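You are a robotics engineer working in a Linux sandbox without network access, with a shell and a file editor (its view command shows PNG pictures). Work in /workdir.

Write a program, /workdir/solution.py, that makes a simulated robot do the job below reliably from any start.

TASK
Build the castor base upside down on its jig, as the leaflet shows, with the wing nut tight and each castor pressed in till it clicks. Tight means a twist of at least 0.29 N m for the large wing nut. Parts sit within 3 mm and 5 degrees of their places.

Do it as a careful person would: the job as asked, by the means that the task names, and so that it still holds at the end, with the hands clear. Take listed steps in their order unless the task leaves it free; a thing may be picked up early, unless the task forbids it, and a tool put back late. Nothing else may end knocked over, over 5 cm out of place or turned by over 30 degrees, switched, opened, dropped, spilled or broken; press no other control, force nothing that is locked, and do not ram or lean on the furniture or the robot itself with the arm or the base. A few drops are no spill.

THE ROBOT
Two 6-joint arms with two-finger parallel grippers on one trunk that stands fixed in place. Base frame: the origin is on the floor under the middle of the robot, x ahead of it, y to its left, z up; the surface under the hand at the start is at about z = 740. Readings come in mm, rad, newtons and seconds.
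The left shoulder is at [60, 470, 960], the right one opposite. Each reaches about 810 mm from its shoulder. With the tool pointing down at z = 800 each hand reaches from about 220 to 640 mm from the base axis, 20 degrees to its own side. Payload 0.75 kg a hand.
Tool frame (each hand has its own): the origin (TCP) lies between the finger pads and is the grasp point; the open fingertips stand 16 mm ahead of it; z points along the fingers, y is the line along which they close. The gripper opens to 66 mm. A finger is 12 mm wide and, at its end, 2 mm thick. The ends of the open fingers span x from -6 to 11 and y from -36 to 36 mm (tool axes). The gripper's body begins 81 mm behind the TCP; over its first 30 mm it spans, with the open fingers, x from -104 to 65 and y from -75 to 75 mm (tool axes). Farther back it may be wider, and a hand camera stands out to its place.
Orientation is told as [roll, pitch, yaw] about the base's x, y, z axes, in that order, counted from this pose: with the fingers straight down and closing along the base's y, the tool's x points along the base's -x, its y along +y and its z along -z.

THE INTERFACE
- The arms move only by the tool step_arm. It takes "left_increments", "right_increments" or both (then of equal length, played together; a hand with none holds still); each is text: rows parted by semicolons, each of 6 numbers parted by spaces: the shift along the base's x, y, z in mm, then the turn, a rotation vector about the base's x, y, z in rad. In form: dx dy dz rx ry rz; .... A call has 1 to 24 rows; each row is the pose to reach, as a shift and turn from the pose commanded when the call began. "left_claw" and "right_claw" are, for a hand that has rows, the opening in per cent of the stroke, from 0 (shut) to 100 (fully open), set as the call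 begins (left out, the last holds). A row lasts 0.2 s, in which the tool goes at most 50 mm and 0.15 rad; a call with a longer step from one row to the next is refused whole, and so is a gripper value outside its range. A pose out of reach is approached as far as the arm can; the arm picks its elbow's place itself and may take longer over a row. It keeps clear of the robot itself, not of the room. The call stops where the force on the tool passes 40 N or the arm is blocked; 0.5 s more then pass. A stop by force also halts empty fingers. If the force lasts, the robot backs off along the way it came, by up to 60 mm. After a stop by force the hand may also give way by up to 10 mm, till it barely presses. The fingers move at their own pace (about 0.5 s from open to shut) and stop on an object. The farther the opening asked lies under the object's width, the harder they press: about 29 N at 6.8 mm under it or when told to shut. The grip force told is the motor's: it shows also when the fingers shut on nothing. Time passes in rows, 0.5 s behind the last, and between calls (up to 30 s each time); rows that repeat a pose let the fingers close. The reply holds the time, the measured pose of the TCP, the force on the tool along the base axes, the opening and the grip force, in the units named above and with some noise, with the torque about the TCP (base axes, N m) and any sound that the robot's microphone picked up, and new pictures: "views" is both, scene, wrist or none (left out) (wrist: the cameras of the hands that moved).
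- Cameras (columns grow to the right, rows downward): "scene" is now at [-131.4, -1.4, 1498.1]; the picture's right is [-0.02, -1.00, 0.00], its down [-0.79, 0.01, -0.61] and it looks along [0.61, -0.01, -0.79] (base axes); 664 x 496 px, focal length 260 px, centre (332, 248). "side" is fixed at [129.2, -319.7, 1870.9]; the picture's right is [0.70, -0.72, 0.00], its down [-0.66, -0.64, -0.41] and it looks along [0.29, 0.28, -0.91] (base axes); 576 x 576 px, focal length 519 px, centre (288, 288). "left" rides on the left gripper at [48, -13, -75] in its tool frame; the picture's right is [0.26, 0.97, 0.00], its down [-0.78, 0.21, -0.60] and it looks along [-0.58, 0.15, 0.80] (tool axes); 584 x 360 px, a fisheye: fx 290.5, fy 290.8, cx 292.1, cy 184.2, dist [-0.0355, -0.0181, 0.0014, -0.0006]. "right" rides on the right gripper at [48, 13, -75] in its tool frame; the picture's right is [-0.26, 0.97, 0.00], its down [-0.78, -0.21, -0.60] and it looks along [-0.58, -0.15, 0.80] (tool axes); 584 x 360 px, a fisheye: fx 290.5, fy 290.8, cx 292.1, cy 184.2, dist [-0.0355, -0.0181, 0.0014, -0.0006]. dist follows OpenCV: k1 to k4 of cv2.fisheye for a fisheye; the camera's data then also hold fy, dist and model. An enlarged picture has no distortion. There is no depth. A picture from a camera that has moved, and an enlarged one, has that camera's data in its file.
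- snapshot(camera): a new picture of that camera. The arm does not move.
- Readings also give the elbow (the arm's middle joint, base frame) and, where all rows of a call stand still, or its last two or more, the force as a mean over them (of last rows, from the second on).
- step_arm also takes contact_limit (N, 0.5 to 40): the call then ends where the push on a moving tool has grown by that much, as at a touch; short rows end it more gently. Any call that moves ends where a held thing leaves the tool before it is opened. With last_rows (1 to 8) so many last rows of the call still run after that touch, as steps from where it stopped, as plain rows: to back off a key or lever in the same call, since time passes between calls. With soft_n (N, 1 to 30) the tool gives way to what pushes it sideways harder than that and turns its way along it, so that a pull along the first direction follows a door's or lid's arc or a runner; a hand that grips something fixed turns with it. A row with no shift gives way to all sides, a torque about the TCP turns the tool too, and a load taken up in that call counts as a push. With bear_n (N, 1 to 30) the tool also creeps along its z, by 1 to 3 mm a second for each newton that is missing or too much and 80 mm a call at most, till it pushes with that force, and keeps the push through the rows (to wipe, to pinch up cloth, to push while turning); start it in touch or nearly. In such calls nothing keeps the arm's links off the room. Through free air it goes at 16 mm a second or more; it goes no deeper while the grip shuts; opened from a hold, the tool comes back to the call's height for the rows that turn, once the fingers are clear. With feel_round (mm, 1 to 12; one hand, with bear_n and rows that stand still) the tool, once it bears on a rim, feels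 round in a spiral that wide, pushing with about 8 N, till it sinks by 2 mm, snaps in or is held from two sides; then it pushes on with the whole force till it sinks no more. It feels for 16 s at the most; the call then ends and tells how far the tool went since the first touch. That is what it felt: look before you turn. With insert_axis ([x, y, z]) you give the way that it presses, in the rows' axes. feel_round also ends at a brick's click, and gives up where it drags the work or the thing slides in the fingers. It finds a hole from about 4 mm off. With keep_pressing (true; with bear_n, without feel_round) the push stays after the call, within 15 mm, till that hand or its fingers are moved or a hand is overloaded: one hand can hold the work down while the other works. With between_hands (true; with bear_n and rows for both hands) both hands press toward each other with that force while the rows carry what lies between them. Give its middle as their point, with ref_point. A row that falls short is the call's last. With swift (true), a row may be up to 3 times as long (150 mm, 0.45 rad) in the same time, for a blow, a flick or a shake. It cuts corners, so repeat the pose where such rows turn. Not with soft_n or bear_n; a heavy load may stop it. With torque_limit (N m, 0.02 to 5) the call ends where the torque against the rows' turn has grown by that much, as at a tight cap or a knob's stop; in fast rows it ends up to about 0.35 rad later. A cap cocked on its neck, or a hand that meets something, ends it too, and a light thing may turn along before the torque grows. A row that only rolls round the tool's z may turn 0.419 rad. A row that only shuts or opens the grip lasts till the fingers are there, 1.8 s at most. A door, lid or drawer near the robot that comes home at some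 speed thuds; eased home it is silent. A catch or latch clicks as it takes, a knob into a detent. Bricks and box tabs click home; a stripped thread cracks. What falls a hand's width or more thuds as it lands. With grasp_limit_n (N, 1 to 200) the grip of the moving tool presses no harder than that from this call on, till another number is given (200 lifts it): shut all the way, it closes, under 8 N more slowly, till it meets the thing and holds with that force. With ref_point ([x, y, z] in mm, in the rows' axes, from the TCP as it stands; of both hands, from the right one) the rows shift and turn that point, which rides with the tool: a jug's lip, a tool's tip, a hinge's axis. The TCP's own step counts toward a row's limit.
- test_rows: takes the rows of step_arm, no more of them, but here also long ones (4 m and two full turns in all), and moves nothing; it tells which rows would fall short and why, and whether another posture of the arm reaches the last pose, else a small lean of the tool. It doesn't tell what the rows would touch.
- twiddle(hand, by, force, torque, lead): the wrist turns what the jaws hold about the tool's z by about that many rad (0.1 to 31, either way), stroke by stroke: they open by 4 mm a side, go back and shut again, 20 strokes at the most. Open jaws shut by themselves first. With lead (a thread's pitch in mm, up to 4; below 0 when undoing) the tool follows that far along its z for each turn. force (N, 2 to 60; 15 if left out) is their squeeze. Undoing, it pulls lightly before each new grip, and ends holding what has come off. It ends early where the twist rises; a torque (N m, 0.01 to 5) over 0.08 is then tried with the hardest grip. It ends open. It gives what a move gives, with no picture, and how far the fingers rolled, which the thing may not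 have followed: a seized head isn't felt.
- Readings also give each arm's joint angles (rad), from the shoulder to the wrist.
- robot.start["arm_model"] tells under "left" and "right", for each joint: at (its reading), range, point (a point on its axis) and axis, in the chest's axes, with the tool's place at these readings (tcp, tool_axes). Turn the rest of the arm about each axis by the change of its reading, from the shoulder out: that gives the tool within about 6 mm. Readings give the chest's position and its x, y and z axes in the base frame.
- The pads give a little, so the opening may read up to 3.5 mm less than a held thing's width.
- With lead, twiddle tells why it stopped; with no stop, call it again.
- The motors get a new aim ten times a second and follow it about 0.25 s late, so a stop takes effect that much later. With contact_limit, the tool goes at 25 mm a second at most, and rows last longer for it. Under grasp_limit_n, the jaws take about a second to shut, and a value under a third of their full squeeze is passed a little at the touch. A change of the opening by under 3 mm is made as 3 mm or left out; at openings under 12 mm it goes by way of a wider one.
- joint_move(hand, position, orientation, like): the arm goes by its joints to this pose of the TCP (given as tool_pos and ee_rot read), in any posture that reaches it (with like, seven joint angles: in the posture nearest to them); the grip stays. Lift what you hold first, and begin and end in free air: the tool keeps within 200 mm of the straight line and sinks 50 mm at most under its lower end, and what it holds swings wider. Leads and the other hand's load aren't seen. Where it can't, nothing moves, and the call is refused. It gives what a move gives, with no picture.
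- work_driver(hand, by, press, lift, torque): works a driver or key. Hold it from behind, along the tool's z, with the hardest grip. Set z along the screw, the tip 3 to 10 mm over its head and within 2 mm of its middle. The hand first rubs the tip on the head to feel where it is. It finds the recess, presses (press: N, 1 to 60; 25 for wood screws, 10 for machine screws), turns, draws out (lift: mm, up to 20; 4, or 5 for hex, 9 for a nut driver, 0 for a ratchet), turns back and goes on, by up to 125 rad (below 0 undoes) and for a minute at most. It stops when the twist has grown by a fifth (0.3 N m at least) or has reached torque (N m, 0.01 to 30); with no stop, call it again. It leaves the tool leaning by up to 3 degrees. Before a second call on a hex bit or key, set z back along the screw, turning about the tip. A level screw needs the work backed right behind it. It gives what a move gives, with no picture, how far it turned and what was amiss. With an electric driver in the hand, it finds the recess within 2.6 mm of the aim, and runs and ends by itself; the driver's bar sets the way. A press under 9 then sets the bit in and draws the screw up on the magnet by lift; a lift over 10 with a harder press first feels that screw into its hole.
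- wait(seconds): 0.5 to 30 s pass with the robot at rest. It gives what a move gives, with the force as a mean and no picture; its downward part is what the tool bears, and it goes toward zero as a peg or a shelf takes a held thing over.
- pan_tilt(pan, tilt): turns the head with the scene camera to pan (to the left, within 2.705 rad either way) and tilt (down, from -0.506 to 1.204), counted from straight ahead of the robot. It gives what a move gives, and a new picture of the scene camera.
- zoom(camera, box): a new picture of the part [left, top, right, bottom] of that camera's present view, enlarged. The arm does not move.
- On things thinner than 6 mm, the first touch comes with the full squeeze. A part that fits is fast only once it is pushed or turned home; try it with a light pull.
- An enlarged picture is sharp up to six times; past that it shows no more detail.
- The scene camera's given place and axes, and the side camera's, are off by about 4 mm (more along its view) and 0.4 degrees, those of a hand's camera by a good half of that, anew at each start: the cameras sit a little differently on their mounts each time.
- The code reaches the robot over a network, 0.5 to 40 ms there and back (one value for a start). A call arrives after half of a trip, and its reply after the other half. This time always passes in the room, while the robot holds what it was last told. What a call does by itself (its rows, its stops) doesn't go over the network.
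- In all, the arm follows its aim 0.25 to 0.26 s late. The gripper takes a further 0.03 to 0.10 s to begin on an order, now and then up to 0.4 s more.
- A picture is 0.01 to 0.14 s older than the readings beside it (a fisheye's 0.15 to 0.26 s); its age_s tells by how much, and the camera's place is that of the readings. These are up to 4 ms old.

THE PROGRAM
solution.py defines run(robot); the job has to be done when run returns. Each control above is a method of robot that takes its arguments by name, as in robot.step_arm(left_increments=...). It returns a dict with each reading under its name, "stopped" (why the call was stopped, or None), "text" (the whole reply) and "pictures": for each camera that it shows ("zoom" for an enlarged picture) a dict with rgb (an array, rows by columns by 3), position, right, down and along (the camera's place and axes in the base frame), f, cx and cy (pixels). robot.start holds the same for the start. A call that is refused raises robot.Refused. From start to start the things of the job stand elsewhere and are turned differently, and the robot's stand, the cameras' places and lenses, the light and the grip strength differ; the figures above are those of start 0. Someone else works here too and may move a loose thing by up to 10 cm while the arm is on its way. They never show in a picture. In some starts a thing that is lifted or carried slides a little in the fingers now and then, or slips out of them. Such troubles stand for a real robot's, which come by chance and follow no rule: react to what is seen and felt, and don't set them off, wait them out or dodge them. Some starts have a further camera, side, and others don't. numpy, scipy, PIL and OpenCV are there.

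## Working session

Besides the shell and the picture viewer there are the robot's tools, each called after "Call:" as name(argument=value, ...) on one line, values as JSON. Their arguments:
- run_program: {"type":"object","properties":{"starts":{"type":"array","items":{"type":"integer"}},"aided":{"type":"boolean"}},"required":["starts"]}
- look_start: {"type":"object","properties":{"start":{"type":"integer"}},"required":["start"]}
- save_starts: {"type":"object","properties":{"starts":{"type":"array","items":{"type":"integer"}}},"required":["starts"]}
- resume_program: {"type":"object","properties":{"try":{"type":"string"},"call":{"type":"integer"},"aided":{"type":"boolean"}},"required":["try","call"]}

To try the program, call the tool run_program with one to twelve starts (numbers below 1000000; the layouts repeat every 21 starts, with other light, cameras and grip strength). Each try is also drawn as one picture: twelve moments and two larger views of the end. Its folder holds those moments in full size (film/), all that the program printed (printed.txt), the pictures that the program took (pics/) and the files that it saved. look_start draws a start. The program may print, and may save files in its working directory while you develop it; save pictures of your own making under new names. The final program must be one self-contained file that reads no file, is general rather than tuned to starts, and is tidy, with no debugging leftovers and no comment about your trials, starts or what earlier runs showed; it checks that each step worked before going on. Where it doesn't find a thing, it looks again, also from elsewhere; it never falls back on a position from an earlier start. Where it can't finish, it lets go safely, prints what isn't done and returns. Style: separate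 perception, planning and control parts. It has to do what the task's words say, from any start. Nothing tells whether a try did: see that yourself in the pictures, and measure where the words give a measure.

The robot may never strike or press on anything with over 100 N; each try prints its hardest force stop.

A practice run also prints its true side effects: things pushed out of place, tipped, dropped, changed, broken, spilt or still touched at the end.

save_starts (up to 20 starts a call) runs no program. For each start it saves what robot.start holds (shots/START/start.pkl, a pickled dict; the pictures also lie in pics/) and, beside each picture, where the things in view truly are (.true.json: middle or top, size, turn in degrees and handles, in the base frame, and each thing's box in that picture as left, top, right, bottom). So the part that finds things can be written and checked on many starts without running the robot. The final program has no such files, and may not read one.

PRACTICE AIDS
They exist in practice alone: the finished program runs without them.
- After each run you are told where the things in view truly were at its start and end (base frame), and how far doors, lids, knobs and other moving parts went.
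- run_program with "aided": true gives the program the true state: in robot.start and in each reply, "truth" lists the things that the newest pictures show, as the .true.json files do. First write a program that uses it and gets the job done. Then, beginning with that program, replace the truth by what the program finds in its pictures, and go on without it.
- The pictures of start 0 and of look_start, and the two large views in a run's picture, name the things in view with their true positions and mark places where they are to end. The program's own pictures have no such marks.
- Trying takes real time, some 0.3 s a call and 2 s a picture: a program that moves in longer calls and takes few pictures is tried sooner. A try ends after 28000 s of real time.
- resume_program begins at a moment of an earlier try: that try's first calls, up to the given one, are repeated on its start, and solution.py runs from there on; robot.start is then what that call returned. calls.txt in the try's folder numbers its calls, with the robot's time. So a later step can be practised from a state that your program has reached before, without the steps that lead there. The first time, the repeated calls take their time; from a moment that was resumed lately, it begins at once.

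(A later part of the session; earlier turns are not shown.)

```bash
cd /workdir && cat src/90_job.py src/24_scene.py src/25_observer.py
```

```text
# ======================================================================================
# The job
# ======================================================================================

class Job:
    """Works through the leaflet, one checked step at a time."""

    STEPS, TROUBLES = 120, 20       # after so many the job is given up

    def __init__(self, rig):
        self.rig = rig
        for arm in rig.arms:
            arm.sync()
            arm.follow([arm.chain.solve(park_pose(arm.chain))], arm.STROKE)
        hub = find_hub(rig.head_view()) or find_hub(rig.head_view())
        if hub is None:
            raise Trouble("the hub on its jig is not to be seen")
        self.worker = Worker(rig, Scene(hub))
        self.worker.calibrate()
        self.scene, self.planner = self.worker.scene, self.worker.planner
        self.scene.start()
        self.surveyed = None        # the stage in which the head last looked over the work top
        self.steps = self.troubles = self.searches = 0
        self.returns = 0            # the pushes so far to turn the hub back as it stood
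        self.upset = False

    def run(self):
        while self.steps < self.STEPS and self.troubles < self.TROUBLES:
            self.steps += 1
            try:
                if not self.step():
                    return
            except Replan:
                continue
            except Mislaid as mislaid:
                self.planner.hints.append(mislaid.body.centre)
                self.surveyed = None
            except Trouble as trouble:
                print(f"Trying again: {trouble}.")
                self.troubles, self.upset, self.surveyed = self.troubles + 1, True, None

    def step(self):
        """Does the next thing that is to be done; tells whether there was any."""
        scene, worker = self.scene, self.worker
        shape = scene.next_shape()
        stage = {BUSH: "bushes", CASTOR: "castors", None: "end"}.get(shape, "base")
        if self.upset:
            worker.recover()
            self.upset = False
        elif (NUT, 0) in scene.fitted and not scene.tight and self.surveyed:
            worker.tighten()
        elif self.surveyed != stage:
            worker.survey()
            self.surveyed = stage
        elif shape is not None:
            return self.fit_one(shape)
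        elif abs(scene.turned) > 2.5 * DEG and self.returns < 8:
            self.returns += 1
            self.turn_hub(-scene.turned)
        else:
            worker.park()
            return False
        return True

    def fit_one(self, shape):
        """Takes a step toward fitting one part of a kind; tells whether there is hope of finding one."""
        scene, planner = self.scene, self.planner
        bodies = self.find(shape)
        if not bodies:
            scene.phantoms, self.surveyed, self.searches = [], None, self.searches + 1
            return self.searches < 3
        sitting = [body for body in scene.riders() if body.shape is shape]
        blocking = scene.in_the_way() if shape is LEG else []
        others = [body for body in blocking if body not in bodies]
        if sitting and (move := planner.fitting_move(sitting)):
            self.surveyed = None        # taking it out may disturb what lies under it
            self.worker.carry_out(move)
        elif others:
            self.clear(others[0])
        elif angle := planner.hub_turn(bodies):
            self.turn_hub(angle)
        else:
            bodies = blocking or bodies
            self.carry_out(planner.fitting_move(bodies) or self.uncover(bodies), bodies)
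        return True

    def uncover(self, bodies):
        """Turns the legs out of the way to one of some parts; gives a move that takes it, or None."""
        choice = self.planner.freeing_turn(bodies)
        if choice is None:
            return None
        body, angle = choice
        self.worker.turn_hub(angle)
        return self.planner.fitting_move([body]) or self.planner.clearing_move(body)

    def find(self, shape):
        """The loose parts of a kind. If none is known, the hands' cameras search the work top."""
        for point in self.planner.search_points():
            if any(body.shape is shape for body in self.scene.loose):
                break
            self.worker.inspect(point, shape)
        return [body for body in self.scene.loose if body.shape is shape]

    def turn_hub(self, angle):
        blocking = [body for body in self.scene.in_the_way() if body not in self.scene.riders()]
        if blocking:
            self.clear(blocking[0])
        else:
            self.worker.turn_hub(angle)

    def clear(self, body):
        self.carry_out(self.planner.clearing_move(body) or self.planner.freeing_move([body]), [body])

    def carry_out(self, move, bodies):
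        """Makes a move. If there is none for some parts, they are to be found and measured anew."""
        if move is None:
            for body in bodies:
                self.scene.forget(body)
                self.planner.hints.append(body.centre)
            raise Trouble(f"no way was found to take the {bodies[0].shape.name}")
        self.worker.carry_out(move)

    def undone(self):
        """What is still to do, in words."""
        counts = {shape.name: len(self.scene.empty(shape)) for shape in FITTINGS}
        return ([f"{count} x {name} not fitted" for name, count in counts.items() if count]
                + ["wing nut not tight"] * (not self.scene.tight))

    def stand_down(self):
        """Leaves the hands empty and clear of the work."""
        for attempt in range(4):
            with contextlib.suppress(Trouble):
                for arm in self.rig.arms:
                    if arm.load and attempt >= 2:
                        self.worker.put_back(arm)
                self.worker.recover()
                self.worker.park()
                return


def run(robot):
    try:
        job = Job(Rig(robot))
    except Trouble as trouble:
        print(f"Nothing is built: {trouble}.")
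        return
    job.run()
    job.stand_down()
    print("Not done: " + "; ".join(job.undone()) + "." if job.undone() else "The castor base is built.")


@dataclasses.dataclass
class Load:
    """A part in a hand, and the grip that it was taken with."""

    shape: Shape
    tool: np.ndarray            # the tool's pose when it was taken
    held: np.ndarray            # its pose in the tool's frame
    width: float
    opening: float
    swivels: bool               # whether it is a castor that is held by a wheel

    @property
    def cloud(self):
        """Points all over the part, in the tool's frame, in any way that it may have swung."""
        poses = self.held @ swivel(np.arange(8 if self.swivels else 1) * 45 * DEG)
        return apply(poses, self.shape.cloud).reshape(-1, 3)


class Scene:
    """What is known about the work top: the hub, the parts that are fitted or loose, and the rest."""

    SWEEP = 213.0               # how far from the hub the fitted legs reach

    def __init__(self, hub):
        self.hub = hub
        self.fitted = {}        # by (shape, slot): the part's pose in the hub's frame
        self.tight = False
        self.loose, self.fixtures = [], []
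        self.phantoms = []      # the finds that have come to nothing
        self.top = None         # the corners of the work top, as far as it was seen
        self.home = self.tall = self.ground = None
        self.start()

    def start(self):
        """Takes the hub's pose as the one that it stands at by itself."""
        self.home = heading(self.hub.pose[:, 0])
        self.tall = Relief([self.jig]).height
        self.tall[Relief.grid()[..., 0] < 205] = TABLE + 100        # the robot's own stand
        self.ground = self.tall.copy()                              # with things of unknown kind

    @property
    def centre(self):
        return self.hub.pose[:3, 3]

    @property
    def jig(self):
        return Body(shift(self.centre), shape=JIG)

    @property
    def turned(self):
        """How far the hub is turned from the way that it stood at first."""
        return wrap(heading(self.hub.pose[:, 0]) - self.home)

    def turn_hub(self, angle):
        self.hub.pose = self.hub.pose @ turn(EZ, angle)

    def turn_toward(self, leg, slot):
        """The turn of the hub that would bring a slot's socket to that of a leg's pose."""
        return wrap(heading(apply(leg, EX * SOCKET) - self.centre) - heading(self.hub.pose[:, 0]) - slot * 72 * DEG)

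    def assembly(self, without=()):
        return [self.hub] + [Body(self.hub.pose @ pose, shape=key[0])
                             for key, pose in self.fitted.items() if key not in without]

    def empty(self, shape):
        """The slots that still lack a kind of part."""
        return [slot for slot in range(FITTINGS[shape].count) if (shape, slot) not in self.fitted]

    def is_held_in(self, shape, slot):
        """Whether another part has been fitted over a seat."""
        cover = {LEG: (DISC, 0), DISC: (WASHER, 0), WASHER: (NUT, 0), BUSH: (CASTOR, slot)}.get(shape)
        return cover in self.fitted

    def slot_near(self, body):
        """The empty slot that a loose part seems to sit in, or None."""
        tip = FITTINGS[body.shape].tip
        misses = {slot: apply(body.pose, tip) - apply(self.hub.pose @ seat_pose(body.shape, slot), tip)
                  for slot in self.empty(body.shape)}
        return next((slot for slot, miss in misses.items() if norm(miss[:2]) < 20 and abs(miss[2]) < 9), None)

    def riders(self):
        """The loose parts that seem to sit in a seat."""
        return [body for body in self.loose if self.slot_near(body) is not None]

    def seat_like(self, body, slot):
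        """A slot's seat, turned about its z as a part is."""
        seat = self.hub.pose @ seat_pose(body.shape, slot)
        return seat @ turn(EZ, heading((inverse(seat) @ body.pose)[:, 0]) * (FITTINGS[body.shape].spins > 1))

    def adopt(self, body, slot):
        """Counts a part as fitted."""
        self.loose = [other for other in self.loose if other is not body]
        self.fitted[body.shape, slot] = inverse(self.hub.pose) @ self.seat_like(body, slot)

    def forget(self, body):
        """Stops believing in a loose part."""
        self.loose.remove(body)
        if body.found_from is not None:
            self.phantoms.append(body)

    def next_shape(self):
        """The first kind of part in the leaflet's order that is not all in yet, or None."""
        return next((shape for shape in FITTINGS if self.empty(shape)), None)

    def missing(self):
        """How many parts of each kind are neither fitted nor known to lie somewhere."""
        return {shape: len(self.empty(shape)) - sum(body.shape is shape for body in self.loose)
                for shape in USUAL_RESTS}

    def in_the_way(self):
        """The loose parts that a fitted leg may run into."""
        clouds = [apply(body.pose, body.shape.cloud) - self.centre for body in self.loose]
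        return [body for body, cloud in zip(self.loose, clouds)
                if ((np.hypot(*cloud.T[:2]) < self.SWEEP) & (cloud[:, 2] > SLOT_FLOOR - 3)).any()]

    def lying_on(self, body):
        """The loose parts that lie on or over another."""
        top, found = Relief([body]).widened(-2), []
        for other in self.loose:
            cloud = apply(other.pose, other.shape.cloud)
            under = top[Relief.cells(cloud)]
            if other is not body and ((under > TABLE + 1) & (cloud[:, 2] > under + 1)).sum() > 2:
                if other.centre[2] > body.centre[2]:
                    found.append(other)
        return found


def spun(pose, point, angles):
    """A pose turned about the vertical through a point, by each of some angles in degrees."""
    return turned_about(pose, point, EZ, np.array(angles) * DEG)


def cocked(seat):
    """The poses of a washer that has caught on the stud's tip, over its seat."""
    return raised(seat, 8) @ turn(EZ, np.arange(8) * 45 * DEG) @ turn(EY, 24 * DEG)


def is_seated(body, seat, across):
    """Whether a part is down in a seat whose place is known to within across."""
    tip = FITTINGS[body.shape].tip
    miss = apply(body.pose, tip) - apply(seat, tip)
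    along, tilt = {NUT: (3.5, 7), CASTOR: (1.0, 3.5)}.get(body.shape, (2.0, 3.5))
    return norm(miss[:2]) < across and abs(miss[2]) < along and lean(body.pose) < tilt * DEG


def shows_in_seat(body):
    """Whether a fit at a seat is good enough. The small round parts look much like their bare seats."""
    return body.support > (0.6 if body.shape in (WASHER, NUT, BUSH) else 0.5)


class Observer:
    """Keeps a scene up to date from pictures."""

    def __init__(self, scene):
        self.scene, self.head = scene, None

    def overview(self, view):
        """Takes in the head's view of the whole work top; gives the fitted parts that it does not show."""
        scene, first = self.scene, self.head is None
        if first:
            view.camera = Body(view.told, [4, 4, 10, 0.007, 0.007, 0.007])
            aim_camera(view, [scene.hub], 30)
            fit([(view, [scene.hub])], (8, 5, 3, 2, 1.3, 1, 1))
            self.head = Body(view.camera.pose)
        view.camera = self.head
        edges, colours = EdgeMap(view), Colours(view, self.samples(view))
        if first:
            outline = cv2.convexHull(np.argwhere(colours.top)[:, ::-1].astype(np.int32))
            scene.top = view.on_level(outline[:, 0], TABLE)
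        self.find_turn(edges)
        scene.loose = [body for body in scene.loose if self.may_be_there(view, body)]
        doubted = self.check_seats(view)
        within = np.array(list(itertools.product((200, 840), (-800, 700), [TABLE + 10])))
        survey = self.survey(edges, colours, outlined(view, [scene.top]) & outlined(view, [within]))
        if first:
            scene.fixtures = survey.fixtures()
        scene.loose += survey.parts(scene.missing(), 0.48)
        heights = self.unknown_heights(view, survey.strange(), colours.shaded)
        if first:
            scene.tall = np.maximum(scene.tall, np.where(heights > TABLE + 120, heights, 0))
        scene.ground = np.maximum(scene.tall, np.where(heights > TABLE + 120, 0, heights))
        return doubted

    def close_view(self, view, shape):
        """Searches a wide view from a hand's camera for the missing parts of a kind."""
        scene, edges, samples = self.scene, EdgeMap(view), self.samples(view)
        fingers = silhouette(view, [Body(view.camera.pose @ pose, shape=form) for form, pose, _ in view.covers], 4)
        samples = samples[~fingers[tuple(samples.astype(int).T[::-1])]]
        if len(samples) < 12:
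            return
        edges.blank(fingers)
        places = view.on_level(np.moveaxis(np.indices(view.size[::-1])[::-1], 0, -1), TABLE + 10)
        near = np.linalg.norm(places - view.camera.pose[:3, 3], axis=-1) < 420
        near &= Relief.within(scene.top, -20)[Relief.cells(places)]
        survey = self.survey(edges, Colours(view, samples), near & ~fingers)
        for body in survey.parts({shape: scene.missing()[shape]}, 0.6):
            scene.loose.append(body)
            close = np.linalg.norm(Relief.grid() - body.centre, axis=-1) < body.shape.radius + 50
            scene.ground[close] = scene.tall[close]

    def samples(self, view):
        """Pixels of the work top to both sides of the jig; many of them show it bare."""
        scene = self.scene
        places = np.array(list(itertools.product(range(-220, 301, 20), range(-560, 561, 20), [0])))
        places = scene.centre + places[np.hypot(places[:, 0].clip(None, 0), places[:, 1]) > 235]
        if scene.top is not None:
            places = places[Relief.within(scene.top, 0)[Relief.cells(places)]]
        pixels = view.project(places)
        return pixels[view.contains(pixels)]

    def survey(self, edges, colours, region):
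        """A search of a view for loose parts that are not known yet."""
        scene = self.scene
        flat = [body for body in scene.assembly() if body.shape in (HUB, LEG, DISC)]
        rest = [body for body in scene.assembly() if body.shape not in (HUB, LEG, DISC)]
        region = region & (cv2.erode(colours.bare.astype(np.uint8), round_kernel(6)) == 0)
        return Survey(edges, [*flat, scene.jig, *scene.fixtures], rest + scene.loose, region, colours,
                      scene.phantoms)

    def covers(self, *without):
        """All the bodies of the scene but some loose ones and some (shape, slot)."""
        scene = self.scene
        return [scene.jig, *scene.assembly(without), *scene.fixtures,
                *(body for body in scene.loose if body not in without)]

    def may_be_there(self, view, body):
        """Whether the view shows a loose part where it was, or could not show it."""
        seen = observe(view, body.shape, body.pose, level_spread(body.pose, 2, 1, 0.02, 0.04), self.covers(body))
        return seen.support > 0.5 or seen.seen < 0.15 * len(body.shape.edges)

    def find_turn(self, edges):
        """Finds how the hub is turned, from its legs if it has any."""
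        scene, view = self.scene, edges.view
        legs = {slot: pose for (shape, slot), pose in scene.fitted.items() if shape is LEG}
        turns = np.arange(-180, 180) * DEG
        hubs, still = scene.hub.pose @ turn(EZ, turns), np.zeros((1, 2), int)
        scores = [edges.scores(edges.coarse, LEG, hubs @ pose, still) for pose in legs.values()]
        scores = np.mean(scores or [edges.scores(edges.fine, HUB, hubs, still)], 0)[:, 0]
        scene.turn_hub(turns[np.argmax(scores - 0.1 * abs(turns))])
        misses = []
        for slot, pose in legs.items():
            pose = scene.hub.pose @ pose
            leg = observe(view, LEG, pose, level_spread(pose, 3, 0.5, 0.005, 0.03), self.covers((LEG, slot)))
            if leg.support > 0.5:
                misses.append(scene.turn_toward(leg.pose, slot))
        if misses:
            scene.turn_hub(np.mean(misses))

    def check_seats(self, view):
        """Takes the parts that lie in an empty seat as loose; gives the fitted ones that seem to be gone."""
        scene, doubted = self.scene, []
        for shape, slot in [(shape, slot) for shape in FITTINGS for slot in range(FITTINGS[shape].count)]:
            key = (shape, slot)
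            if key in scene.fitted and scene.is_held_in(shape, slot):
                continue
            if key in scene.fitted:
                body = self.in_seat(view, shape, slot)
                if not shows_in_seat(body) and body.seen > 30:
                    doubted.append(key)
            elif shape is scene.next_shape() and scene.missing()[shape] > 0:
                body = self.in_seat(view, shape, slot)
                if shows_in_seat(body) and all(norm(body.centre - other.centre) > 10 for other in scene.loose):
                    scene.loose.append(body)
        return doubted

    def confirm(self, view, shape, slot):
        """Whether a picture from a hand's camera shows a fitted part in its seat."""
        self.find_support(view, shape, slot, self.scene.hub.pose @ support_pose(shape, slot))
        return shows_in_seat(self.in_seat(view, shape, slot))

    def in_seat(self, view, shape, slot):
        """The best fit of a part at a seat, in any turn that it may have there."""
        seat = self.scene.hub.pose @ self.scene.fitted.get((shape, slot), seat_pose(shape, slot))
        if FITTINGS[shape].support is LEG:
            leg = self.scene.hub.pose @ seat_pose(LEG, slot)
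            seen = observe(view, LEG, leg, level_spread(leg, 3, 1, 0.005, 0.03), self.covers((LEG, slot)), 5)
            seat = seen.pose @ inverse(leg) @ seat
        spread, covers = level_spread(seat, 2, 3 if shape is NUT else 1, 0.02, 0.1), self.covers((shape, slot))
        fits = [observe(view, shape, seat, spread, covers, reach) for reach in (0, 4)]
        if best_of(fits).support < 0.6 and shape in (NUT, CASTOR):
            fits += [observe(view, shape, pose, spread, covers, 5) for pose in spun(seat, seat[:3, 3], range(0, 360, 20))]
        elif best_of(fits).support < 0.6 and shape is WASHER:
            fits += [observe(view, shape, pose, level_spread(pose, 2.5, 2, 0.15, 0.1), covers, 4)
                     for pose in [seat, *cocked(seat)]]
        return best_of(fits)

    def unknown_heights(self, view, strange, shaded):
        """How high a thing may stand on each cell, if all of it is to show in the strange pixels."""
        cores = cv2.morphologyEx((strange & ~shaded).astype(np.uint8), cv2.MORPH_OPEN, round_kernel(6))
        strange = cv2.dilate(cores, np.ones((71, 71), np.uint8)) & strange
        strange = cv2.morphologyEx(strange, cv2.MORPH_OPEN, round_kernel(7))
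        strange = cv2.morphologyEx(strange, cv2.MORPH_CLOSE, round_kernel(12)) > 0
        grid, heights = Relief.grid(), np.full(Relief.SIZE, TABLE, np.float32)
        alive = Relief.within(self.scene.top, 10) & view.contains(view.project(grid))
        for rise in range(0, 300, 6):
            pixels = view.project(grid[alive] + rise * EZ)
            columns, rows = pixels.clip(0, view.size - 1).astype(int).T
            alive[alive] = strange[rows, columns]
            heights[alive] = TABLE + rise + 6
        return heights

    def refine(self, view, body):
        """Fits a loose part anew from a close picture; tells whether it is still there."""
        seen = locate(view, body.shape, spun(body.pose, body.centre, (0, 14, -14, 28, -28)),
                      level_spread(body.pose, 4, 1.5, 0.06, 0.15), self.covers(body), 12)
        if seen:
            body.pose = seen.pose
        return bool(seen)

    def find_load(self, view, tool, load):
        """Fits a held part anew, which may have slid or swung between the fingers; gives its body or None."""
        pad = inverse(load.held) @ shift(PAD)
        carry = np.kron(np.eye(2), pad[:3, :3])
        carry[:3, 3:] = np.cross(np.eye(3), pad[:3, 3]) @ pad[:3, :3]
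        spread = carry @ np.diag(np.square([2, 0.5, 2, 0.03, 0.12, 0.03])) @ carry.T
        poses = tool @ turned_about(load.held, PAD, EY, np.array([0, 8, -8, 18, -18, 30, -30]) * DEG)
        body = locate(view, load.shape, poses, spread, self.covers(), 8)
        if body:
            steady = observe(view, load.shape, poses[0], spread / 16, self.covers(), widths=(3, 2, 1.3, 1, 1))
            body = steady if steady.evidence > 0.9 * body.evidence else body
            held = inverse(tool) @ body.pose
            swing = inverse(held) @ load.held
            load.held = held @ swivel(math.atan2(swing[0, 2], swing[0, 0]) * load.swivels)
        return body

    def find_hub(self, view, pose, covers=()):
        """The hub's pose as a hand's camera sees it, or None. Its turn is measured where its slots show."""
        scene, covers = self.scene, [*self.scene.assembly()[1:], *covers]
        slotted = (DISC, 0) not in scene.fitted and len(in_sight(view, apply(pose, SLOT_RIMS), covers)) > 40
        hub = locate(view, HUB, spun(pose, pose[:3, 3], (0, 6, -6) if slotted else (0,)),
                     level_spread(pose, 2, 1, 0.004, 0.04 if slotted else 0.001), covers, 4)
        if hub:
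            scene.turn_hub(wrap(heading(hub.pose[:, 0]) - heading(scene.hub.pose[:, 0])))
        return hub and hub.pose

    def find_leg(self, view, pose, slot, covers=(), doubt=3.0):
        """A fitted leg's pose as a hand's camera sees it, or None. The hub's turn is set by it."""
        scene = self.scene
        leg = locate(view, BUSHED_LEG if (BUSH, slot) in scene.fitted else LEG,
                     spun(pose, scene.centre, (0, 5, -5, 10, -10) if doubt > 2 else (0,)),
                     level_spread(pose, doubt, 1, 0.004, doubt / 100),
                     [*scene.assembly([(LEG, slot), (BUSH, slot)]), *covers], 4 * doubt)
        if leg:
            scene.turn_hub(scene.turn_toward(leg.pose, slot))
        return leg and leg.pose

    def find_support(self, view, shape, slot, pose, covers=(), doubt=3.0):
        """The frame that a seat is given in, as a hand's camera sees it near a pose; or None."""
        if FITTINGS[shape].support is LEG:
            return self.find_leg(view, pose, slot, covers, doubt)
        hub = self.find_hub(view, pose @ inverse(support_pose(shape, slot)), covers)
        return None if hub is None else hub @ support_pose(shape, slot)

    def seated_slot(self, view, body):
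        """The empty slot that a loose part is seen to sit in, or None."""
        slot = self.scene.slot_near(body)
        if slot is not None:
            support = self.scene.hub.pose @ support_pose(body.shape, slot)
            support = self.find_support(view, body.shape, slot, support, [body])
            if support is not None and is_seated(body, support @ FITTINGS[body.shape].seat, 3.0):
                return slot
        return None

    def find_released(self, view, body):
        """Fits a part that was let go just over its pose; tells whether it has come to rest there."""
        poses = [raised(body.pose, height) for height in (0, 4, 10, 18)]
        seen = locate(view, body.shape, poses, level_spread(body.pose, 1.5, 4, 0.04, 0.08), self.covers(body), 5)
        if seen:
            body.pose = seen.pose
        return bool(seen) or self.refine(view, body)

    def find_nut(self, view):
        """The nut's height over the washer, or None. Its pose is kept in the scene."""
        scene = self.scene
        disc, nut = (scene.hub.pose @ scene.fitted[shape, 0] for shape in (DISC, NUT))
        seen = locate(view, DISC, [disc], level_spread(disc, 2, 1, 0.004, 0.001), [Body(nut, shape=NUT)], 3)
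        if not seen:
            return None
        offset = shift(seen.pose[:3, 3] - disc[:3, 3])
        body = best_of(observe(view, NUT, pose, level_spread(nut, 0.7, 2, 0.01, 0.2), widths=(8, 5, 3, 2, 1.3, 1, 1))
                       for pose in offset @ nut @ turn(EZ, np.arange(8) * math.pi / 8))
        if body.support < 0.5:
            return None
        height = (inverse(seen.pose) @ body.pose)[2, 3]
        own = turn(EZ, heading(body.pose[:, 0]) - heading(scene.hub.pose[:, 0]))
        scene.fitted[NUT, 0] = raised(own, HUB_TOP + height)
        return height - DISC_TOP - WASHER_TOP
```

```bash
cd /workdir && cat dev/dbg.py dev/mk.sh dev/n.sh dev/store.py
```

```text
LOG=[]
class Proxy:
    def __init__(s,robot,n=0): s._r=robot; s.start=robot.start; s.Refused=robot.Refused; s.n=n; s.t=robot.start.get('t',0); Proxy.me=s; s.last={}; s.peak=0
    def __getattr__(s,name):
        if name.startswith('_'): raise AttributeError(name)
        def call(**k):
            try: r=getattr(s._r,name)(**k)
            except s.Refused as e: LOG.append(dict(name=name,args=k,refused=str(e))); note('REFUSED',name,str(e)[:200]); raise
            s.n+=1; s.t=r.get('t',s.t)
            keep={a:b for a,b in r.items() if a not in('pictures','arm_model')}
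            if 'left_tool_pos' in r: s.last=keep
            if r.get('stopped'): note('STOP',r['stopped'])
            if r.get('heard'): note('HEARD',r['heard'])
            LOG.append(dict(name=name,args=k,reply=keep,n=s.n,where=[f.name for f in traceback.extract_stack() if f.name not in('hook','<lambda>')][-9:-2])); return r
        return call
def note(*a):
    line='[%d %.0fs] '%(Proxy.me.n,Proxy.me.t)+' '.join(('%.2f'%x if isinstance(x,(float,np.floating)) else str(x)) for x in a)
    with open('notes.txt','a') as f: f.write(line+'\n')
def hooked(owner,name):
    def deco(f):
        old=owner[name] if isinstance(owner,dict) else getattr(owner,name)
        def hook(*a,**k): return f(old,*a,**k)
        if isinstance(owner,dict): owner[name]=hook
        else: setattr(owner,name,hook)
    return deco
def force(arm): return np.array(Proxy.me.last[arm.side+'_ft_force'])
DEPTH=[0]; SEEN=[]
@hooked(globals(),'locate')
def _(old,view,shape,poses,spread,covers,reach):
    b=old(view,shape,poses,spread,covers,reach); SEEN.append((b or Body(poses[0],shape=shape),bool(b),poses[0])); return b
def watch(name):
    @hooked(Observer,name)
    def _(old,o,view,*a):
        top=not DEPTH[0]; n=Proxy.me.n; t=time.process_time()
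        if top: os.makedirs('o',exist_ok=True); store((o,view,a),'o/%04d_%s.pkl'%(n,name)); SEEN.clear()
        DEPTH[0]+=1
        try: r=old(o,view,*a)
        finally: DEPTH[0]-=1
        if top:
            if name in('overview','close_view'):
                sc=o.scene; bodies=sc.loose+sc.assembly()+sc.fixtures; im=overlay(view,bodies)
                note(name,'cpu %.1f'%(time.process_time()-t),'turned %.1f'%(sc.turned/DEG),'fitted',len(sc.fitted),'missing',{s.name:c for s,c in sc.missing().items() if c},'loose',[(b.shape.name[:4],*b.centre.round().astype(int).tolist()) for b in sc.loose])
            else:
                view.__dict__.setdefault('found',[]).extend(b for b,_,_ in SEEN)
                if name=='find_nut' and r is not None: view.found.append(Body(o.scene.hub.pose@o.scene.fitted[NUT,0],shape=NUT))
                im=overlay(view,view.found)
                note('   ',name,*['%s %s s%.2f n%d d%s'%(b.shape.name,'' if ok else 'LOST',b.support,b.seen,difference(b.pose,g)*U) for b,ok,g in SEEN],'' if name not in('find_nut','seated_slot','confirm') else r,'cpu %.1f'%(time.process_time()-t))
                del_found=view.found
            os.makedirs('s',exist_ok=True); cv2.imwrite('s/%04d.jpg'%n,im[...,::-1],[1,88])
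        return r
for _n in 'overview close_view refine find_load find_leg find_support seated_slot find_released find_nut confirm'.split(): watch(_n)
@hooked(Job,'step')
def _(old,j):
    os.makedirs('st',exist_ok=True); store(j,'st/%04d.pkl'%Proxy.me.n); pickle.dump(LOG,open('log.pkl','wb'))
    if UNTIL(j): raise KeyboardInterrupt
    try: return old(j)
    except Trouble as e: note('TROUBLE',type(e).__name__,str(e),[f.name for f in traceback.extract_tb(e.__traceback__) if f.name!='hook'][2:]); raise
@hooked(Calibration,'solve')
def _(old,c):
    r=old(c); note('cal',r,c.hub.pose[:3,3]); return r
@hooked(Worker,'carry_out')
def _(old,w,m): note('MOVE',m.arm.side,m.body.shape.name,m.body.centre,'cost %.1f'%m.cost,'staging' if m.staging else ''); old(w,m)
@hooked(Worker,'grasp')
def _(old,w,arm,body,k):
    tool=body.pose@GRIPS[body.shape].poses[k]
    try: old(w,arm,body,k)
    finally: note('  grasp',k,'tilt %.0f'%(180-lean(arm.pose)/DEG),'q',np.array2string(arm.q,precision=2),'miss',difference(tool,arm.pose)*U,'width %.1f of %.1f'%(arm.opening,GRIPS[body.shape].widths[k]),'F',force(arm))
@hooked(Worker,'release')
def _(old,w,arm,e):
    note('  release',e[:3,3],'off',difference(arm.pose@arm.load.held,e)*U,'tilt %.0f'%(180-lean(arm.pose)/DEG),'q',np.array2string(arm.q,precision=2),'F',force(arm)); return old(w,arm,e)
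@hooked(Insertion,'look')
def _(old,s,*a,**k): r=old(s,*a,**k); note('  look miss',s.miss,'rot',difference(s.arm.pose,s.tool(0))[3:]*57.3,'F',force(s.arm),'w %.1f'%s.arm.opening,'m %.0f'%s.arm.margin(s.arm.pose,s.mouth)); return r
@hooked(Arm,'press')
def _(old,arm,goal,point,f):
    try: old(arm,goal,point,f)
    finally: note('  press',f,'tip',apply(arm.pose,point)-apply(goal,point),'rot',difference(arm.pose,goal)[3:]*57.3,'F',force(arm))
@hooked(Worker,'turn_hub')
def _(old,w,a):
    t=w.scene.turned; note('TURN %.0f'%(a/DEG)); old(w,a); note('  turned %.1f -> %.1f'%(wrap(w.scene.turned-t)/DEG,w.scene.turned/DEG))
@hooked(Spanner,'stroke')
def _(old,s,slowly):
    r=old(s,slowly); note('  stroke',slowly,r); return r
@hooked(Insertion,'slide')
def _(old,s,d): note('  slide'); old(s,d)
@hooked(Arm,'sync')
def _(old,arm,q=None):
    p,b=arm.pose,arm.bias/DEG; old(arm,q); note('  sync',arm.side,'moved',difference(arm.pose,p)*U,'bias was',b,'' if q is None else 'miss %s'%(difference(arm.pose,arm.chain.forward(q))*U),'strength %.1f res %.1f'%(arm.chain.strength,arm.reserve),arm.synced)
@hooked(Worker,'lift')
def _(old,w,arm):
    p=arm.pose; old(w,arm); note('  lift',difference(arm.pose,p)*U,'res %.2f'%arm.reserve)
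@hooked(Scene,'adopt')
def _(old,s,b,slot): note('FITTED',b.shape.name,slot); old(s,b,slot)
RESUME=None; UNTIL=lambda j:False
@hooked(Job,'__init__')
def _(old,j,rig):
    if RESUME: j.__dict__.update(fetch(RESUME,Proxy.me).__dict__); AFTER(j)
    else: old(j,rig)
@hooked(Rig,'__init__')
def _(old,r,robot):
    if not RESUME: old(r,robot)
AFTER=lambda j:None
_run=run
def run(robot):
    try: _run(Proxy(robot,int(RESUME[-8:-4]) if RESUME else 0))
    except KeyboardInterrupt: pass
    except Exception: print(traceback.format_exc()[-900:]); note(traceback.format_exc())
    finally: pickle.dump(LOG,open('log.pkl','wb')); note('END')
#!/bin/bash
# debug build; args = python lines appended (RESUME=..., UNTIL=...)
cd /workdir; (cat src/*.py dev/store.py dev/dbg.py; for a in "$@"; do echo "$a"; done) > solution.py; python3 -m py_compile solution.py && echo built
#!/bin/bash
# n.sh run lo hi [extra-exclude]: compact notes
awk -F'[][ ]' -v lo=$2 -v hi=$3 '$2+0>=lo && $2+0<=hi' /workdir/runs/$1/notes.txt | grep -v "${4:-zzzz}" | sed 's/ cpu [0-9.]*//; s/  */ /g; s/\[ /[/g; s/the commanded pose is now.*//; s/ loose .*//' | cut -c1-${5:-190}
import pickle,time,zlib,traceback,io,os
np.set_printoptions(precision=1,suppress=True,linewidth=200)
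SHAPES=dict({s.name:s for s in(HUB,LEG,DISC,WASHER,NUT,BUSH,CASTOR,RACK,PEG_BOARD,STAND,LEAFLET)},jig=JIG,fork=CASTOR_FORK,bushed=BUSHED_LEG,f1=FINGERS[1],f2=FINGERS[-1])
SHAPE_IDS={id(s):k for k,s in SHAPES.items()}
U=np.array([1,1,1,57.3,57.3,57.3])
def _vget(v):
    d=dict(v.__dict__,tensors={})
    if '_png' not in v.__dict__: v._png=cv2.imencode('.png',np.ascontiguousarray(v.rgb),[cv2.IMWRITE_PNG_COMPRESSION,1])[1]
    d['_png']=v._png; d.pop('rgb'); return d
def _vset(v,d): v.__dict__.update(d); v.rgb=cv2.imdecode(d['_png'],1)
View.__getstate__=_vget; View.__setstate__=_vset
class _P(pickle.Pickler):
    def persistent_id(s,o):
        if isinstance(o,Shape): return ('shape',SHAPE_IDS[id(o)])
        if isinstance(o,type) and globals().get(o.__name__) is o and o.__module__==View.__module__: return ('class',o.__name__)
        if type(o).__name__ in('Proxy','Fake'): return ('robot','')
class _L(pickle.Unpickler):
    def persistent_load(s,p): return SHAPES[p[1]] if p[0]=='shape' else globals()[p[1]] if p[0]=='class' else s.robot
def store(o,f):
    b=io.BytesIO(); _P(b,4).dump(o); open(f,'wb').write(zlib.compress(b.getvalue(),1))
def fetch(f,robot=None):
    l=_L(io.BytesIO(zlib.decompress(open(f,'rb').read()))); l.robot=robot; return l.load()
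def overlay(view,bodies,covers=()):
    im=view.rgb.copy()
    for b in bodies:
        pl,tg,_=visible_edges(view,b,[*bodies,*covers])
        if not len(pl): continue
        px,n,_=edge_pixels(view,b,pl,tg); o,t=match_edges(view,px,n,1.)
        for p,tt in zip(px,t): cv2.circle(im,(int(round(p[0])),int(round(p[1]))),1,(0,255,0) if tt>.4 else (255,0,0),-1)
    return im
```

```bash
cd /workdir && cat src/30_kin.py src/31_space.py && dev/n.sh 040_start27 411 470 find_
```

```text
# ======================================================================================
# Planning
# ======================================================================================

class Chain:
    """The kinematics of one arm: waist, shoulder, elbow, forearm roll, wrist pitch and roll.

    Joint angles are always the ones that the motors read; offsets and base say how the arm truly
    stands. The wrist is kept bent to one side, since the arm gets stuck where it is straight.
    Most methods take stacks of angles or poses as well.
    """

    UPPER, FORE, HAND = np.array([59.55, 0.0, 300.0]), 300.0, 199.75
    JOINTS = [0, 1, 3, 4, 5, 6]             # the readings have a seventh, unused, joint
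    AXES = np.array([EZ, EY, EY, EZ, EY, EZ])
    CROSS = np.cross(np.eye(3), AXES[:, None])
    SPARE = np.array([0.05, 0.005, 0.25, 0.3, 0.03, 0.12])      # what a plan leaves of each range
    STIFFNESS = np.array([50, 300, 300, 12.5, 115, 8.4])        # N m for each rad
    MASSES = np.array([0.82, 1.12, 0.44])   # kg, as if at the elbow, the wrist and the TCP

    def __init__(self, model, chest):
        self.shoulder = np.array(chest, float).round() + model["point"][1]
        self.outward = np.sign(self.shoulder[1])
        self.signs = np.where(self.AXES[:, 2] > 0, model["axis"][0][2], 1.0)
        self.stops = np.array(model["range"])[self.JOINTS].T + [[0.004], [-0.004]]
        self.low, self.high = self.stops + [[0.056], [-0.056]]
        self.high[1], self.low[2], self.low[4] = self.stops[1, 1], 0.3, 0.17
        self.offsets, self.base = np.zeros(6), np.eye(4)
        self.strength = 14.0                # the burden (N m) under which the shoulder can just rise

    def links(self, q):
        """The rotation after each joint, and the places of the elbow, the wrist and the TCP."""
        angles = (q * self.signs)[..., None, None]
        own = np.eye(3) + np.sin(angles) * self.CROSS + (1 - np.cos(angles)) * (self.CROSS @ self.CROSS)
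        turns = list(itertools.accumulate(np.moveaxis(own, -3, 0), np.matmul))
        elbow = self.shoulder + turns[1] @ self.UPPER
        wrist = elbow + turns[2][..., 2] * self.FORE
        return turns, elbow, wrist, wrist + turns[5][..., 2] * self.HAND

    def reading(self, q):
        """The pose that the robot reads at these joint angles."""
        turns, _, _, tcp = self.links(q)
        return frame(turns[5], tcp)

    def forward(self, q):
        """The true pose at these joint angles."""
        return self.base @ self.reading(q + self.offsets)

    def jacobian(self, q):
        turns, elbow, wrist, tcp = self.links(q)
        axes = np.einsum("jab,jb->ja", np.array(turns), self.AXES) * self.signs[:, None]
        return np.c_[np.cross(axes, tcp - np.array([self.shoulder] * 2 + [elbow] + [wrist] * 3)), axes].T

    def angles(self, reading):
        """The joint angles, elbow up, at which the robot reads a pose; stretched if it is too far."""
        wrist = reading[..., :3, 3] - reading[..., :3, 2] * self.HAND - self.shoulder
        (x, y, z), upper = np.moveaxis(wrist, -1, 0), norm(self.UPPER)
        cosine = (x * x + y * y + z * z - upper ** 2 - self.FORE ** 2) / (2 * upper * self.FORE)
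        bend, crank = np.arccos(np.clip(cosine, -1, 1)), math.atan2(self.UPPER[0], self.UPPER[2])
        waist = np.arctan2(y, x)
        slope = np.arctan2(np.hypot(x, y), z) - np.arctan2(np.sin(bend), upper / self.FORE + np.cos(bend))
        rest = turn(EY, -slope - bend) @ turn(EZ, -waist) @ reading
        return self.signs * np.stack([
            waist, slope - crank, bend + crank, np.arctan2(rest[..., 1, 2], rest[..., 0, 2]),
            np.arccos(np.clip(rest[..., 2, 2], -1, 1)), np.arctan2(rest[..., 2, 1], -rest[..., 2, 0])], -1)

    def solve(self, pose):
        """The joint angles for a true pose, whether they are within the ranges or not."""
        return self.angles(inverse(self.base) @ pose) - self.offsets

    def allows(self, q, spare=0.0):
        return ((q > self.low + spare) & (q < self.high - spare)).all(-1)

    def burden(self, q, mass):
        """The torque on the shoulder from the weight of the arm and of a mass in its hand."""
        turns, *places = self.links(q)
        levers = ((np.array(places) - self.shoulder) * turns[0][..., 0]).sum(-1)
        return GRAVITY * (self.MASSES + [0, 0, mass]) @ levers

    def reserve(self, q, mass):
        return self.strength - self.burden(q, mass)

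    def toward(self, pose, last, mass):
        """The joint angles for a pose, coming from others near them.

        Where a joint is at the end of its range or strength the rest stand in, and the tool leans.
        """
        q, weights = last + wrap(self.solve(pose) - last), np.array([1, 1, 1, 20, 20, 20])
        low, high = np.minimum(self.low - 0.03, last), np.maximum(np.minimum(self.high + 0.03, self.stops[1]), last)
        low[1] = last[1] if self.reserve(last, mass) < 0 else low[1]
        free = (q >= low) & (q <= high)
        if not free.all():
            q = np.where(free, last, np.clip(q, low, high))
            for _ in range(4):
                slopes = self.jacobian(q) * free * weights[:, None]
                step = np.linalg.lstsq(slopes, difference(pose, self.forward(q)) * weights, rcond=None)[0]
                q = np.clip(q + np.clip(step, -0.3, 0.3), low, high)
        return q

    def nearest(self, pose):
        """The joint angles for a pose or, if it is out of range, for one near it."""
        return self.toward(pose, np.clip(self.solve(pose), self.low - 0.03, np.minimum(self.high + 0.03, self.stops[1])), 0)

    def strain(self, q, mass=0.0):
        """How ill a posture suits fine work: stretched, twisted, burdened or near the end of a range."""
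        room = np.minimum(q - self.low, self.high - q)
        cost = ((np.maximum(1.15 - q[..., 2], 0) / 0.34) ** 2 + (q[..., 3] / 2.2) ** 2
                + (np.maximum(0.7 - q[..., 4], 0) / 0.3) ** 2 + (np.maximum(0.13 - room[..., 1], 0) / 0.07) ** 2
                + ((np.maximum(0.25 - room[..., 4:], 0) / 0.2) ** 2).sum(-1))
        if mass > 0.1:
            cost += np.clip((0.8 - self.reserve(q, mass)) / 0.45, 0, 1.8) ** 2
        return np.where(self.allows(q, self.SPARE), cost, np.inf)


def box_points(xs, ys, zs):
    """Points on the faces of a box."""
    grid = np.array(list(itertools.product(
        *(np.linspace(low, high, 2 + (high - low) // 20) for low, high in (xs, ys, zs)))))
    return grid[((grid == grid.min(0)) | (grid == grid.max(0))).any(1)]


FINGER_POINTS = np.array([
    (x, y, TIP[2] - back) for back in (0, 3, 6, 10, 15, 21, 28, 36, 46, 61, 78)
    for x in np.linspace(-1.5 - 0.35 * min(back, 61), 9 + 0.3 * min(back, 61), 3 + back // 20)
    for y in (0.1 * min(back, 61), min(2 + 0.39 * back, 23))])
PALM_POINTS = np.vstack([           # of the right hand: its rail, its two cameras and its wrist
    box_points((-28, 28), (-80, 80), (-112, -75)), box_points((39, 69), (-1, 29), (-98, -67)),
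    box_points((-110, -57), (-27, 27), (-138, -92)), box_points((-42, 42), (-42, 42), (-240, -170))[::2]])


def hand_points(chain, *openings):
    """Points all over a hand, in the tool's frame, with the fingers at each of some openings."""
    fingers = [(FINGER_POINTS + EY * opening / 2) * [1, side, 1] for opening in openings for side in (1, -1)]
    return np.vstack([PALM_POINTS * [1, -chain.outward, 1], *fingers])


def look_pose(tool):
    """Where the hand's camera has a good view of what the tool is to grip."""
    return tool @ shift(10, 0, -65)


def view_pose(arm, point, side, rise, distance, roll=0.0):
    """The tool's pose for a wide view of a point: from so far to the side of the arm's own way to it."""
    sight = np.array([-math.sin(22 * DEG), 0, math.cos(22 * DEG)])
    axes = (rot(EZ * (heading(point - arm.chain.shoulder) + side * DEG)) @ rot(EY * (rise - 68) * DEG)
            @ DOWN @ rot(EZ * roll * DEG))
    return frame(axes, point - axes @ (arm.mount[:3, 3] + sight * distance))


def park_pose(chain):
    """Where a hand is out of the other's way and out of the head's view."""
    return frame(rot(EZ * 0.3 * chain.outward) @ DOWN, (330, 550 * chain.outward, 1080))


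class Space:
    """The free room over the work top. What is free at a pose is free all the way up from it."""

    PRICES = {0: 4.0, 2: 2.0, 4: 0.8, 8: 0.25, 12: 0.0}     # of a hand with so many mm round it
    MARGIN, GAP = 12, 20                                    # beside and under a hand on its way
    DETOURS = sorted(itertools.product(np.arange(0, 0.9, 0.04), (0, 0.2, 0.45, 0.7)),
                     key=lambda detour: detour[0] + 0.3 * detour[1])

    def __init__(self, scene, without=(), assembly=True):
        bodies = scene.loose + scene.fixtures + (scene.assembly() if assembly else [])
        self.relief = Relief([body for body in bodies if body not in without], scene.ground)
        self.maps = {}

    def heights(self, margin):
        if margin not in self.maps:
            self.maps[margin] = self.relief.widened(margin)
        return self.maps[margin]

    def clearance(self, poses, points, margin=MARGIN):
        """How high some points, at each pose, are over whatever is near them."""
        world = apply(poses, points)
        return (world[..., 2] - self.heights(margin)[Relief.cells(world)]).min(-1)

    def crowding(self, poses, points):
        """The price of each pose for the narrowness round some points; infinite where they hit."""
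        prices = np.full(len(poses), np.inf)
        for first in range(0, len(poses), 1000):
            world = apply(poses[first:first + 1000], points)
            cells = np.ravel_multi_index(Relief.cells(world), Relief.SIZE)
            for margin, price in self.PRICES.items():
                room = (world[..., 2] - self.heights(margin).take(cells)).min(1)
                prices[first:first + 1000][room > margin / 4] = price
        return prices

    def rate(self, chain, tools, openings, widths, mass):
        """The cost of gripping or letting go at each of some tool poses, coming from above."""
        steep = -tools[:, 2, 2]
        costs = np.where((steep > 0.45) & (abs(tools[:, 2, 1]) < 0.3), 1 - steep, np.inf)
        able = np.flatnonzero(np.isfinite(costs))
        q = chain.solve(tools[able])
        costs[able] += chain.strain(q, mass)
        for other in (raised(tools[able], 70), look_pose(tools[able])):
            near = chain.solve(other)
            costs[able[~chain.allows(near, 0.04) | (abs(near - q).max(1) > 0.8)]] = np.inf
        jaws = np.broadcast_to(np.c_[openings, widths], (len(tools), 2))
        for pair in np.unique(jaws[np.isfinite(costs)], axis=0):
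            able = np.isfinite(costs) & (jaws == pair).all(1)
            costs[able] += self.crowding(tools[able], hand_points(chain, *pair))
        return costs

    def above(self, pose, points, gap=GAP):
        """The pose, raised till the points are clear of everything by a gap."""
        return raised(pose, float(np.clip(gap - self.clearance(pose, points), 0, 110)))

    def climb(self, chain, q, points, mass=0.0):
        """The joint angles on the way up from q, as far as is needed and within reach."""
        pose, path = chain.forward(q), [q]
        rise = self.above(pose, points)[2, 3] - pose[2, 3]
        for height in np.linspace(0, rise, 1 + math.ceil((rise - 2) / 28))[1:]:
            higher = chain.toward(raised(pose, height), path[-1], mass)
            miss = difference(chain.forward(higher), raised(pose, height))
            if norm(miss[:3]) > 8 or abs(higher - path[-1]).max() > 0.6:
                break
            path.append(higher)
        return path

    def route(self, chain, start, end, points, mass):
        """Joint angles from start to end: up, across as low as is safe, and down; or None."""
        up, down = self.climb(chain, start, points, mass), self.climb(chain, end, points)
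        ends = np.array([up[-1], down[-1]])
        spare = np.clip(chain.reserve(up[-1], mass) - 0.1, 0.3, 1.2)       # wherever the shoulder rises
        for margin in (self.MARGIN, 4, 0):
            least = min(self.GAP - 6, self.clearance(chain.forward(ends), points, margin).min() - 4)
            for path in self.crossings(chain, *ends, burdened=spare < 1.2) if least > 0 else ():
                rising = path[:-1][np.diff(path[:, 1]) < 0]
                if (chain.allows(path[1:-1], -0.05).all() and (chain.reserve(rising, mass) > spare).all()
                        and self.clearance(chain.forward(path), points, margin).min() > least):
                    return [*up[1:], *path[3::3], *down[-2::-1]]
        return None

    def crossings(self, chain, start, end, burdened):
        """The ways across, the lowest first. A burdened arm may first tuck its hand in sideways."""
        for lift, fold in self.DETOURS:
            yield self.arch(chain, start, end, np.array([0, -lift, fold, 0, 0, 0]))
        for side in sorted((1, -1), key=lambda side: -side * start[3]) if burdened else ():
            tucking = start[None]
            for joint, angle in ((2, min(start[2], 0.63)), (3, 1.45 * side), (4, 2.0)):
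                goal = np.where(np.arange(6) == joint, angle, tucking[-1])
                tucking = np.r_[tucking, self.arch(chain, tucking[-1], goal, 0)[1:]]
            for lift, fold in self.DETOURS[::3]:
                yield np.r_[tucking, self.arch(chain, tucking[-1], end, np.array([0, -lift, fold, 0, 0, 0]))[1:]]

    @staticmethod
    def arch(chain, start, end, bulge):
        """Joint angles from start to end, with a bulge between: three for each row of a move."""
        def sampled(count):
            share = np.linspace(0, 1, count + 1)[:, None]
            return start + (end - start) * share + bulge * np.minimum(4 * np.minimum(share, 1 - share), 1)
        coarse = sampled(8)
        poses = chain.reading(coarse)
        steps = np.array([difference(a, b) for a, b in zip(poses[1:], poses)])
        rows = max(np.linalg.norm(steps[:, :3], axis=1).max() / 40, abs(np.diff(coarse, axis=0)).max() / 0.22,
                   np.linalg.norm(steps[:, 3:], axis=1).max() / 0.125) * 8
        return sampled(3 * max(1, math.ceil(rows)))
[411 428s] seated_slot hub s0.73 n306 d[0.8 -2.7 1.9 -0.1 0.1 0. ] 0
[411 428s] FITTED clamp disc 0
[411 428s] MOVE right washer [344.3 -247.7 763.1] cost 4.6 
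[413 431s] sync right moved [0.9 -1.1 0.9 -0.6 -0.1 0.7] bias was [0.1 0.5 -0.1 -0.6 -0.2 0.1] miss [-2.2 -1.9 -3.9 -0.6 0.5 -0.1] strength 14.0 res 7.1 True
[415 432s] refine washer s0.79 n105 d[-4.4 -3.7 0.6 -0. 1. 0. ] 
[417 437s] refine washer s0.85 n78 d[0.4 2.4 -1.6 1. -0.2 -0. ] 
[417 437s] seated_slot None
[424 443s] grasp 50 tilt 23 q [0.62 0.64 1.72 0.09 1.23 0.07] miss [1. -1.2 -1.3 -0.6 0.5 0.4] width 28.8 of 30.0 F [0.5 0.2 12.7]
[425 444s] lift [1.7 2.5 29.8 1.1 -0.7 0.8] res 5.94
[427 450s] sync right moved [-3.1 -2.3 -0.9 -0.7 1.2 -0.7] bias was [-0.1 0. 0.3 -0. 0.6 0.4] miss [-0.9 0.1 0.5 -0.1 0. 0.1] strength 14.0 res 2.5 True
[429 451s] look miss [-2.9 1.1 26. ] rot [0.6 0.2 0.1] F [-0.5 -0.6 0. ] w 28.8 m 138
[431 453s] look miss [-28.5 46.6 24.9] rot [0.9 -0. 0.1] F [0.5 1.4 1.1] w 28.8 m 167
[433 455s] look miss [29.3 -42. 29. ] rot [-0.1 0.4 -0.2] F [8.6 5.4 -1.1] w 28.8 m 108
[439 459s] look miss [1.2 -1.3 12.2] rot [-0.4 0.4 0.3] F [-2.2 -1.8 -0.9] w 28.8 m 143
[445 463s] look miss [1.7 1.3 16.3] rot [0.1 0.2 -0.1] F [5.7 6.1 -0.3] w 28.8 m 149
[448 465s] look miss [0. -0.1 12.9] rot [-0.4 0.5 0.3] F [5.4 5.3 -0.9] w 28.8 m 144
[450 466s] look miss [1.5 1. 11.7] rot [0.8 -0.5 -0.2] F [7.1 8.1 -1.9] w 28.8 m 150
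[458 472s] look miss [-0.1 0. 14.8] rot [-0.2 0.5 -0.3] F [-2.4 -3.6 -0.5] w 28.8 m 141
[460 473s] look miss [0.7 1.2 11.5] rot [0.5 -0.1 0.1] F [-0.9 -1.8 9.7] w 28.8 m 148
[466 477s] look miss [-0. 0.1 16.2] rot [-0.7 0.4 0.2] F [-3.3 -3.1 -0.9] w 28.8 m 140
[468 479s] look miss [0.1 -0.6 11.6] rot [0.5 -0.3 0.4] F [6.8 7.6 0.4] w 28.8 m 143
```

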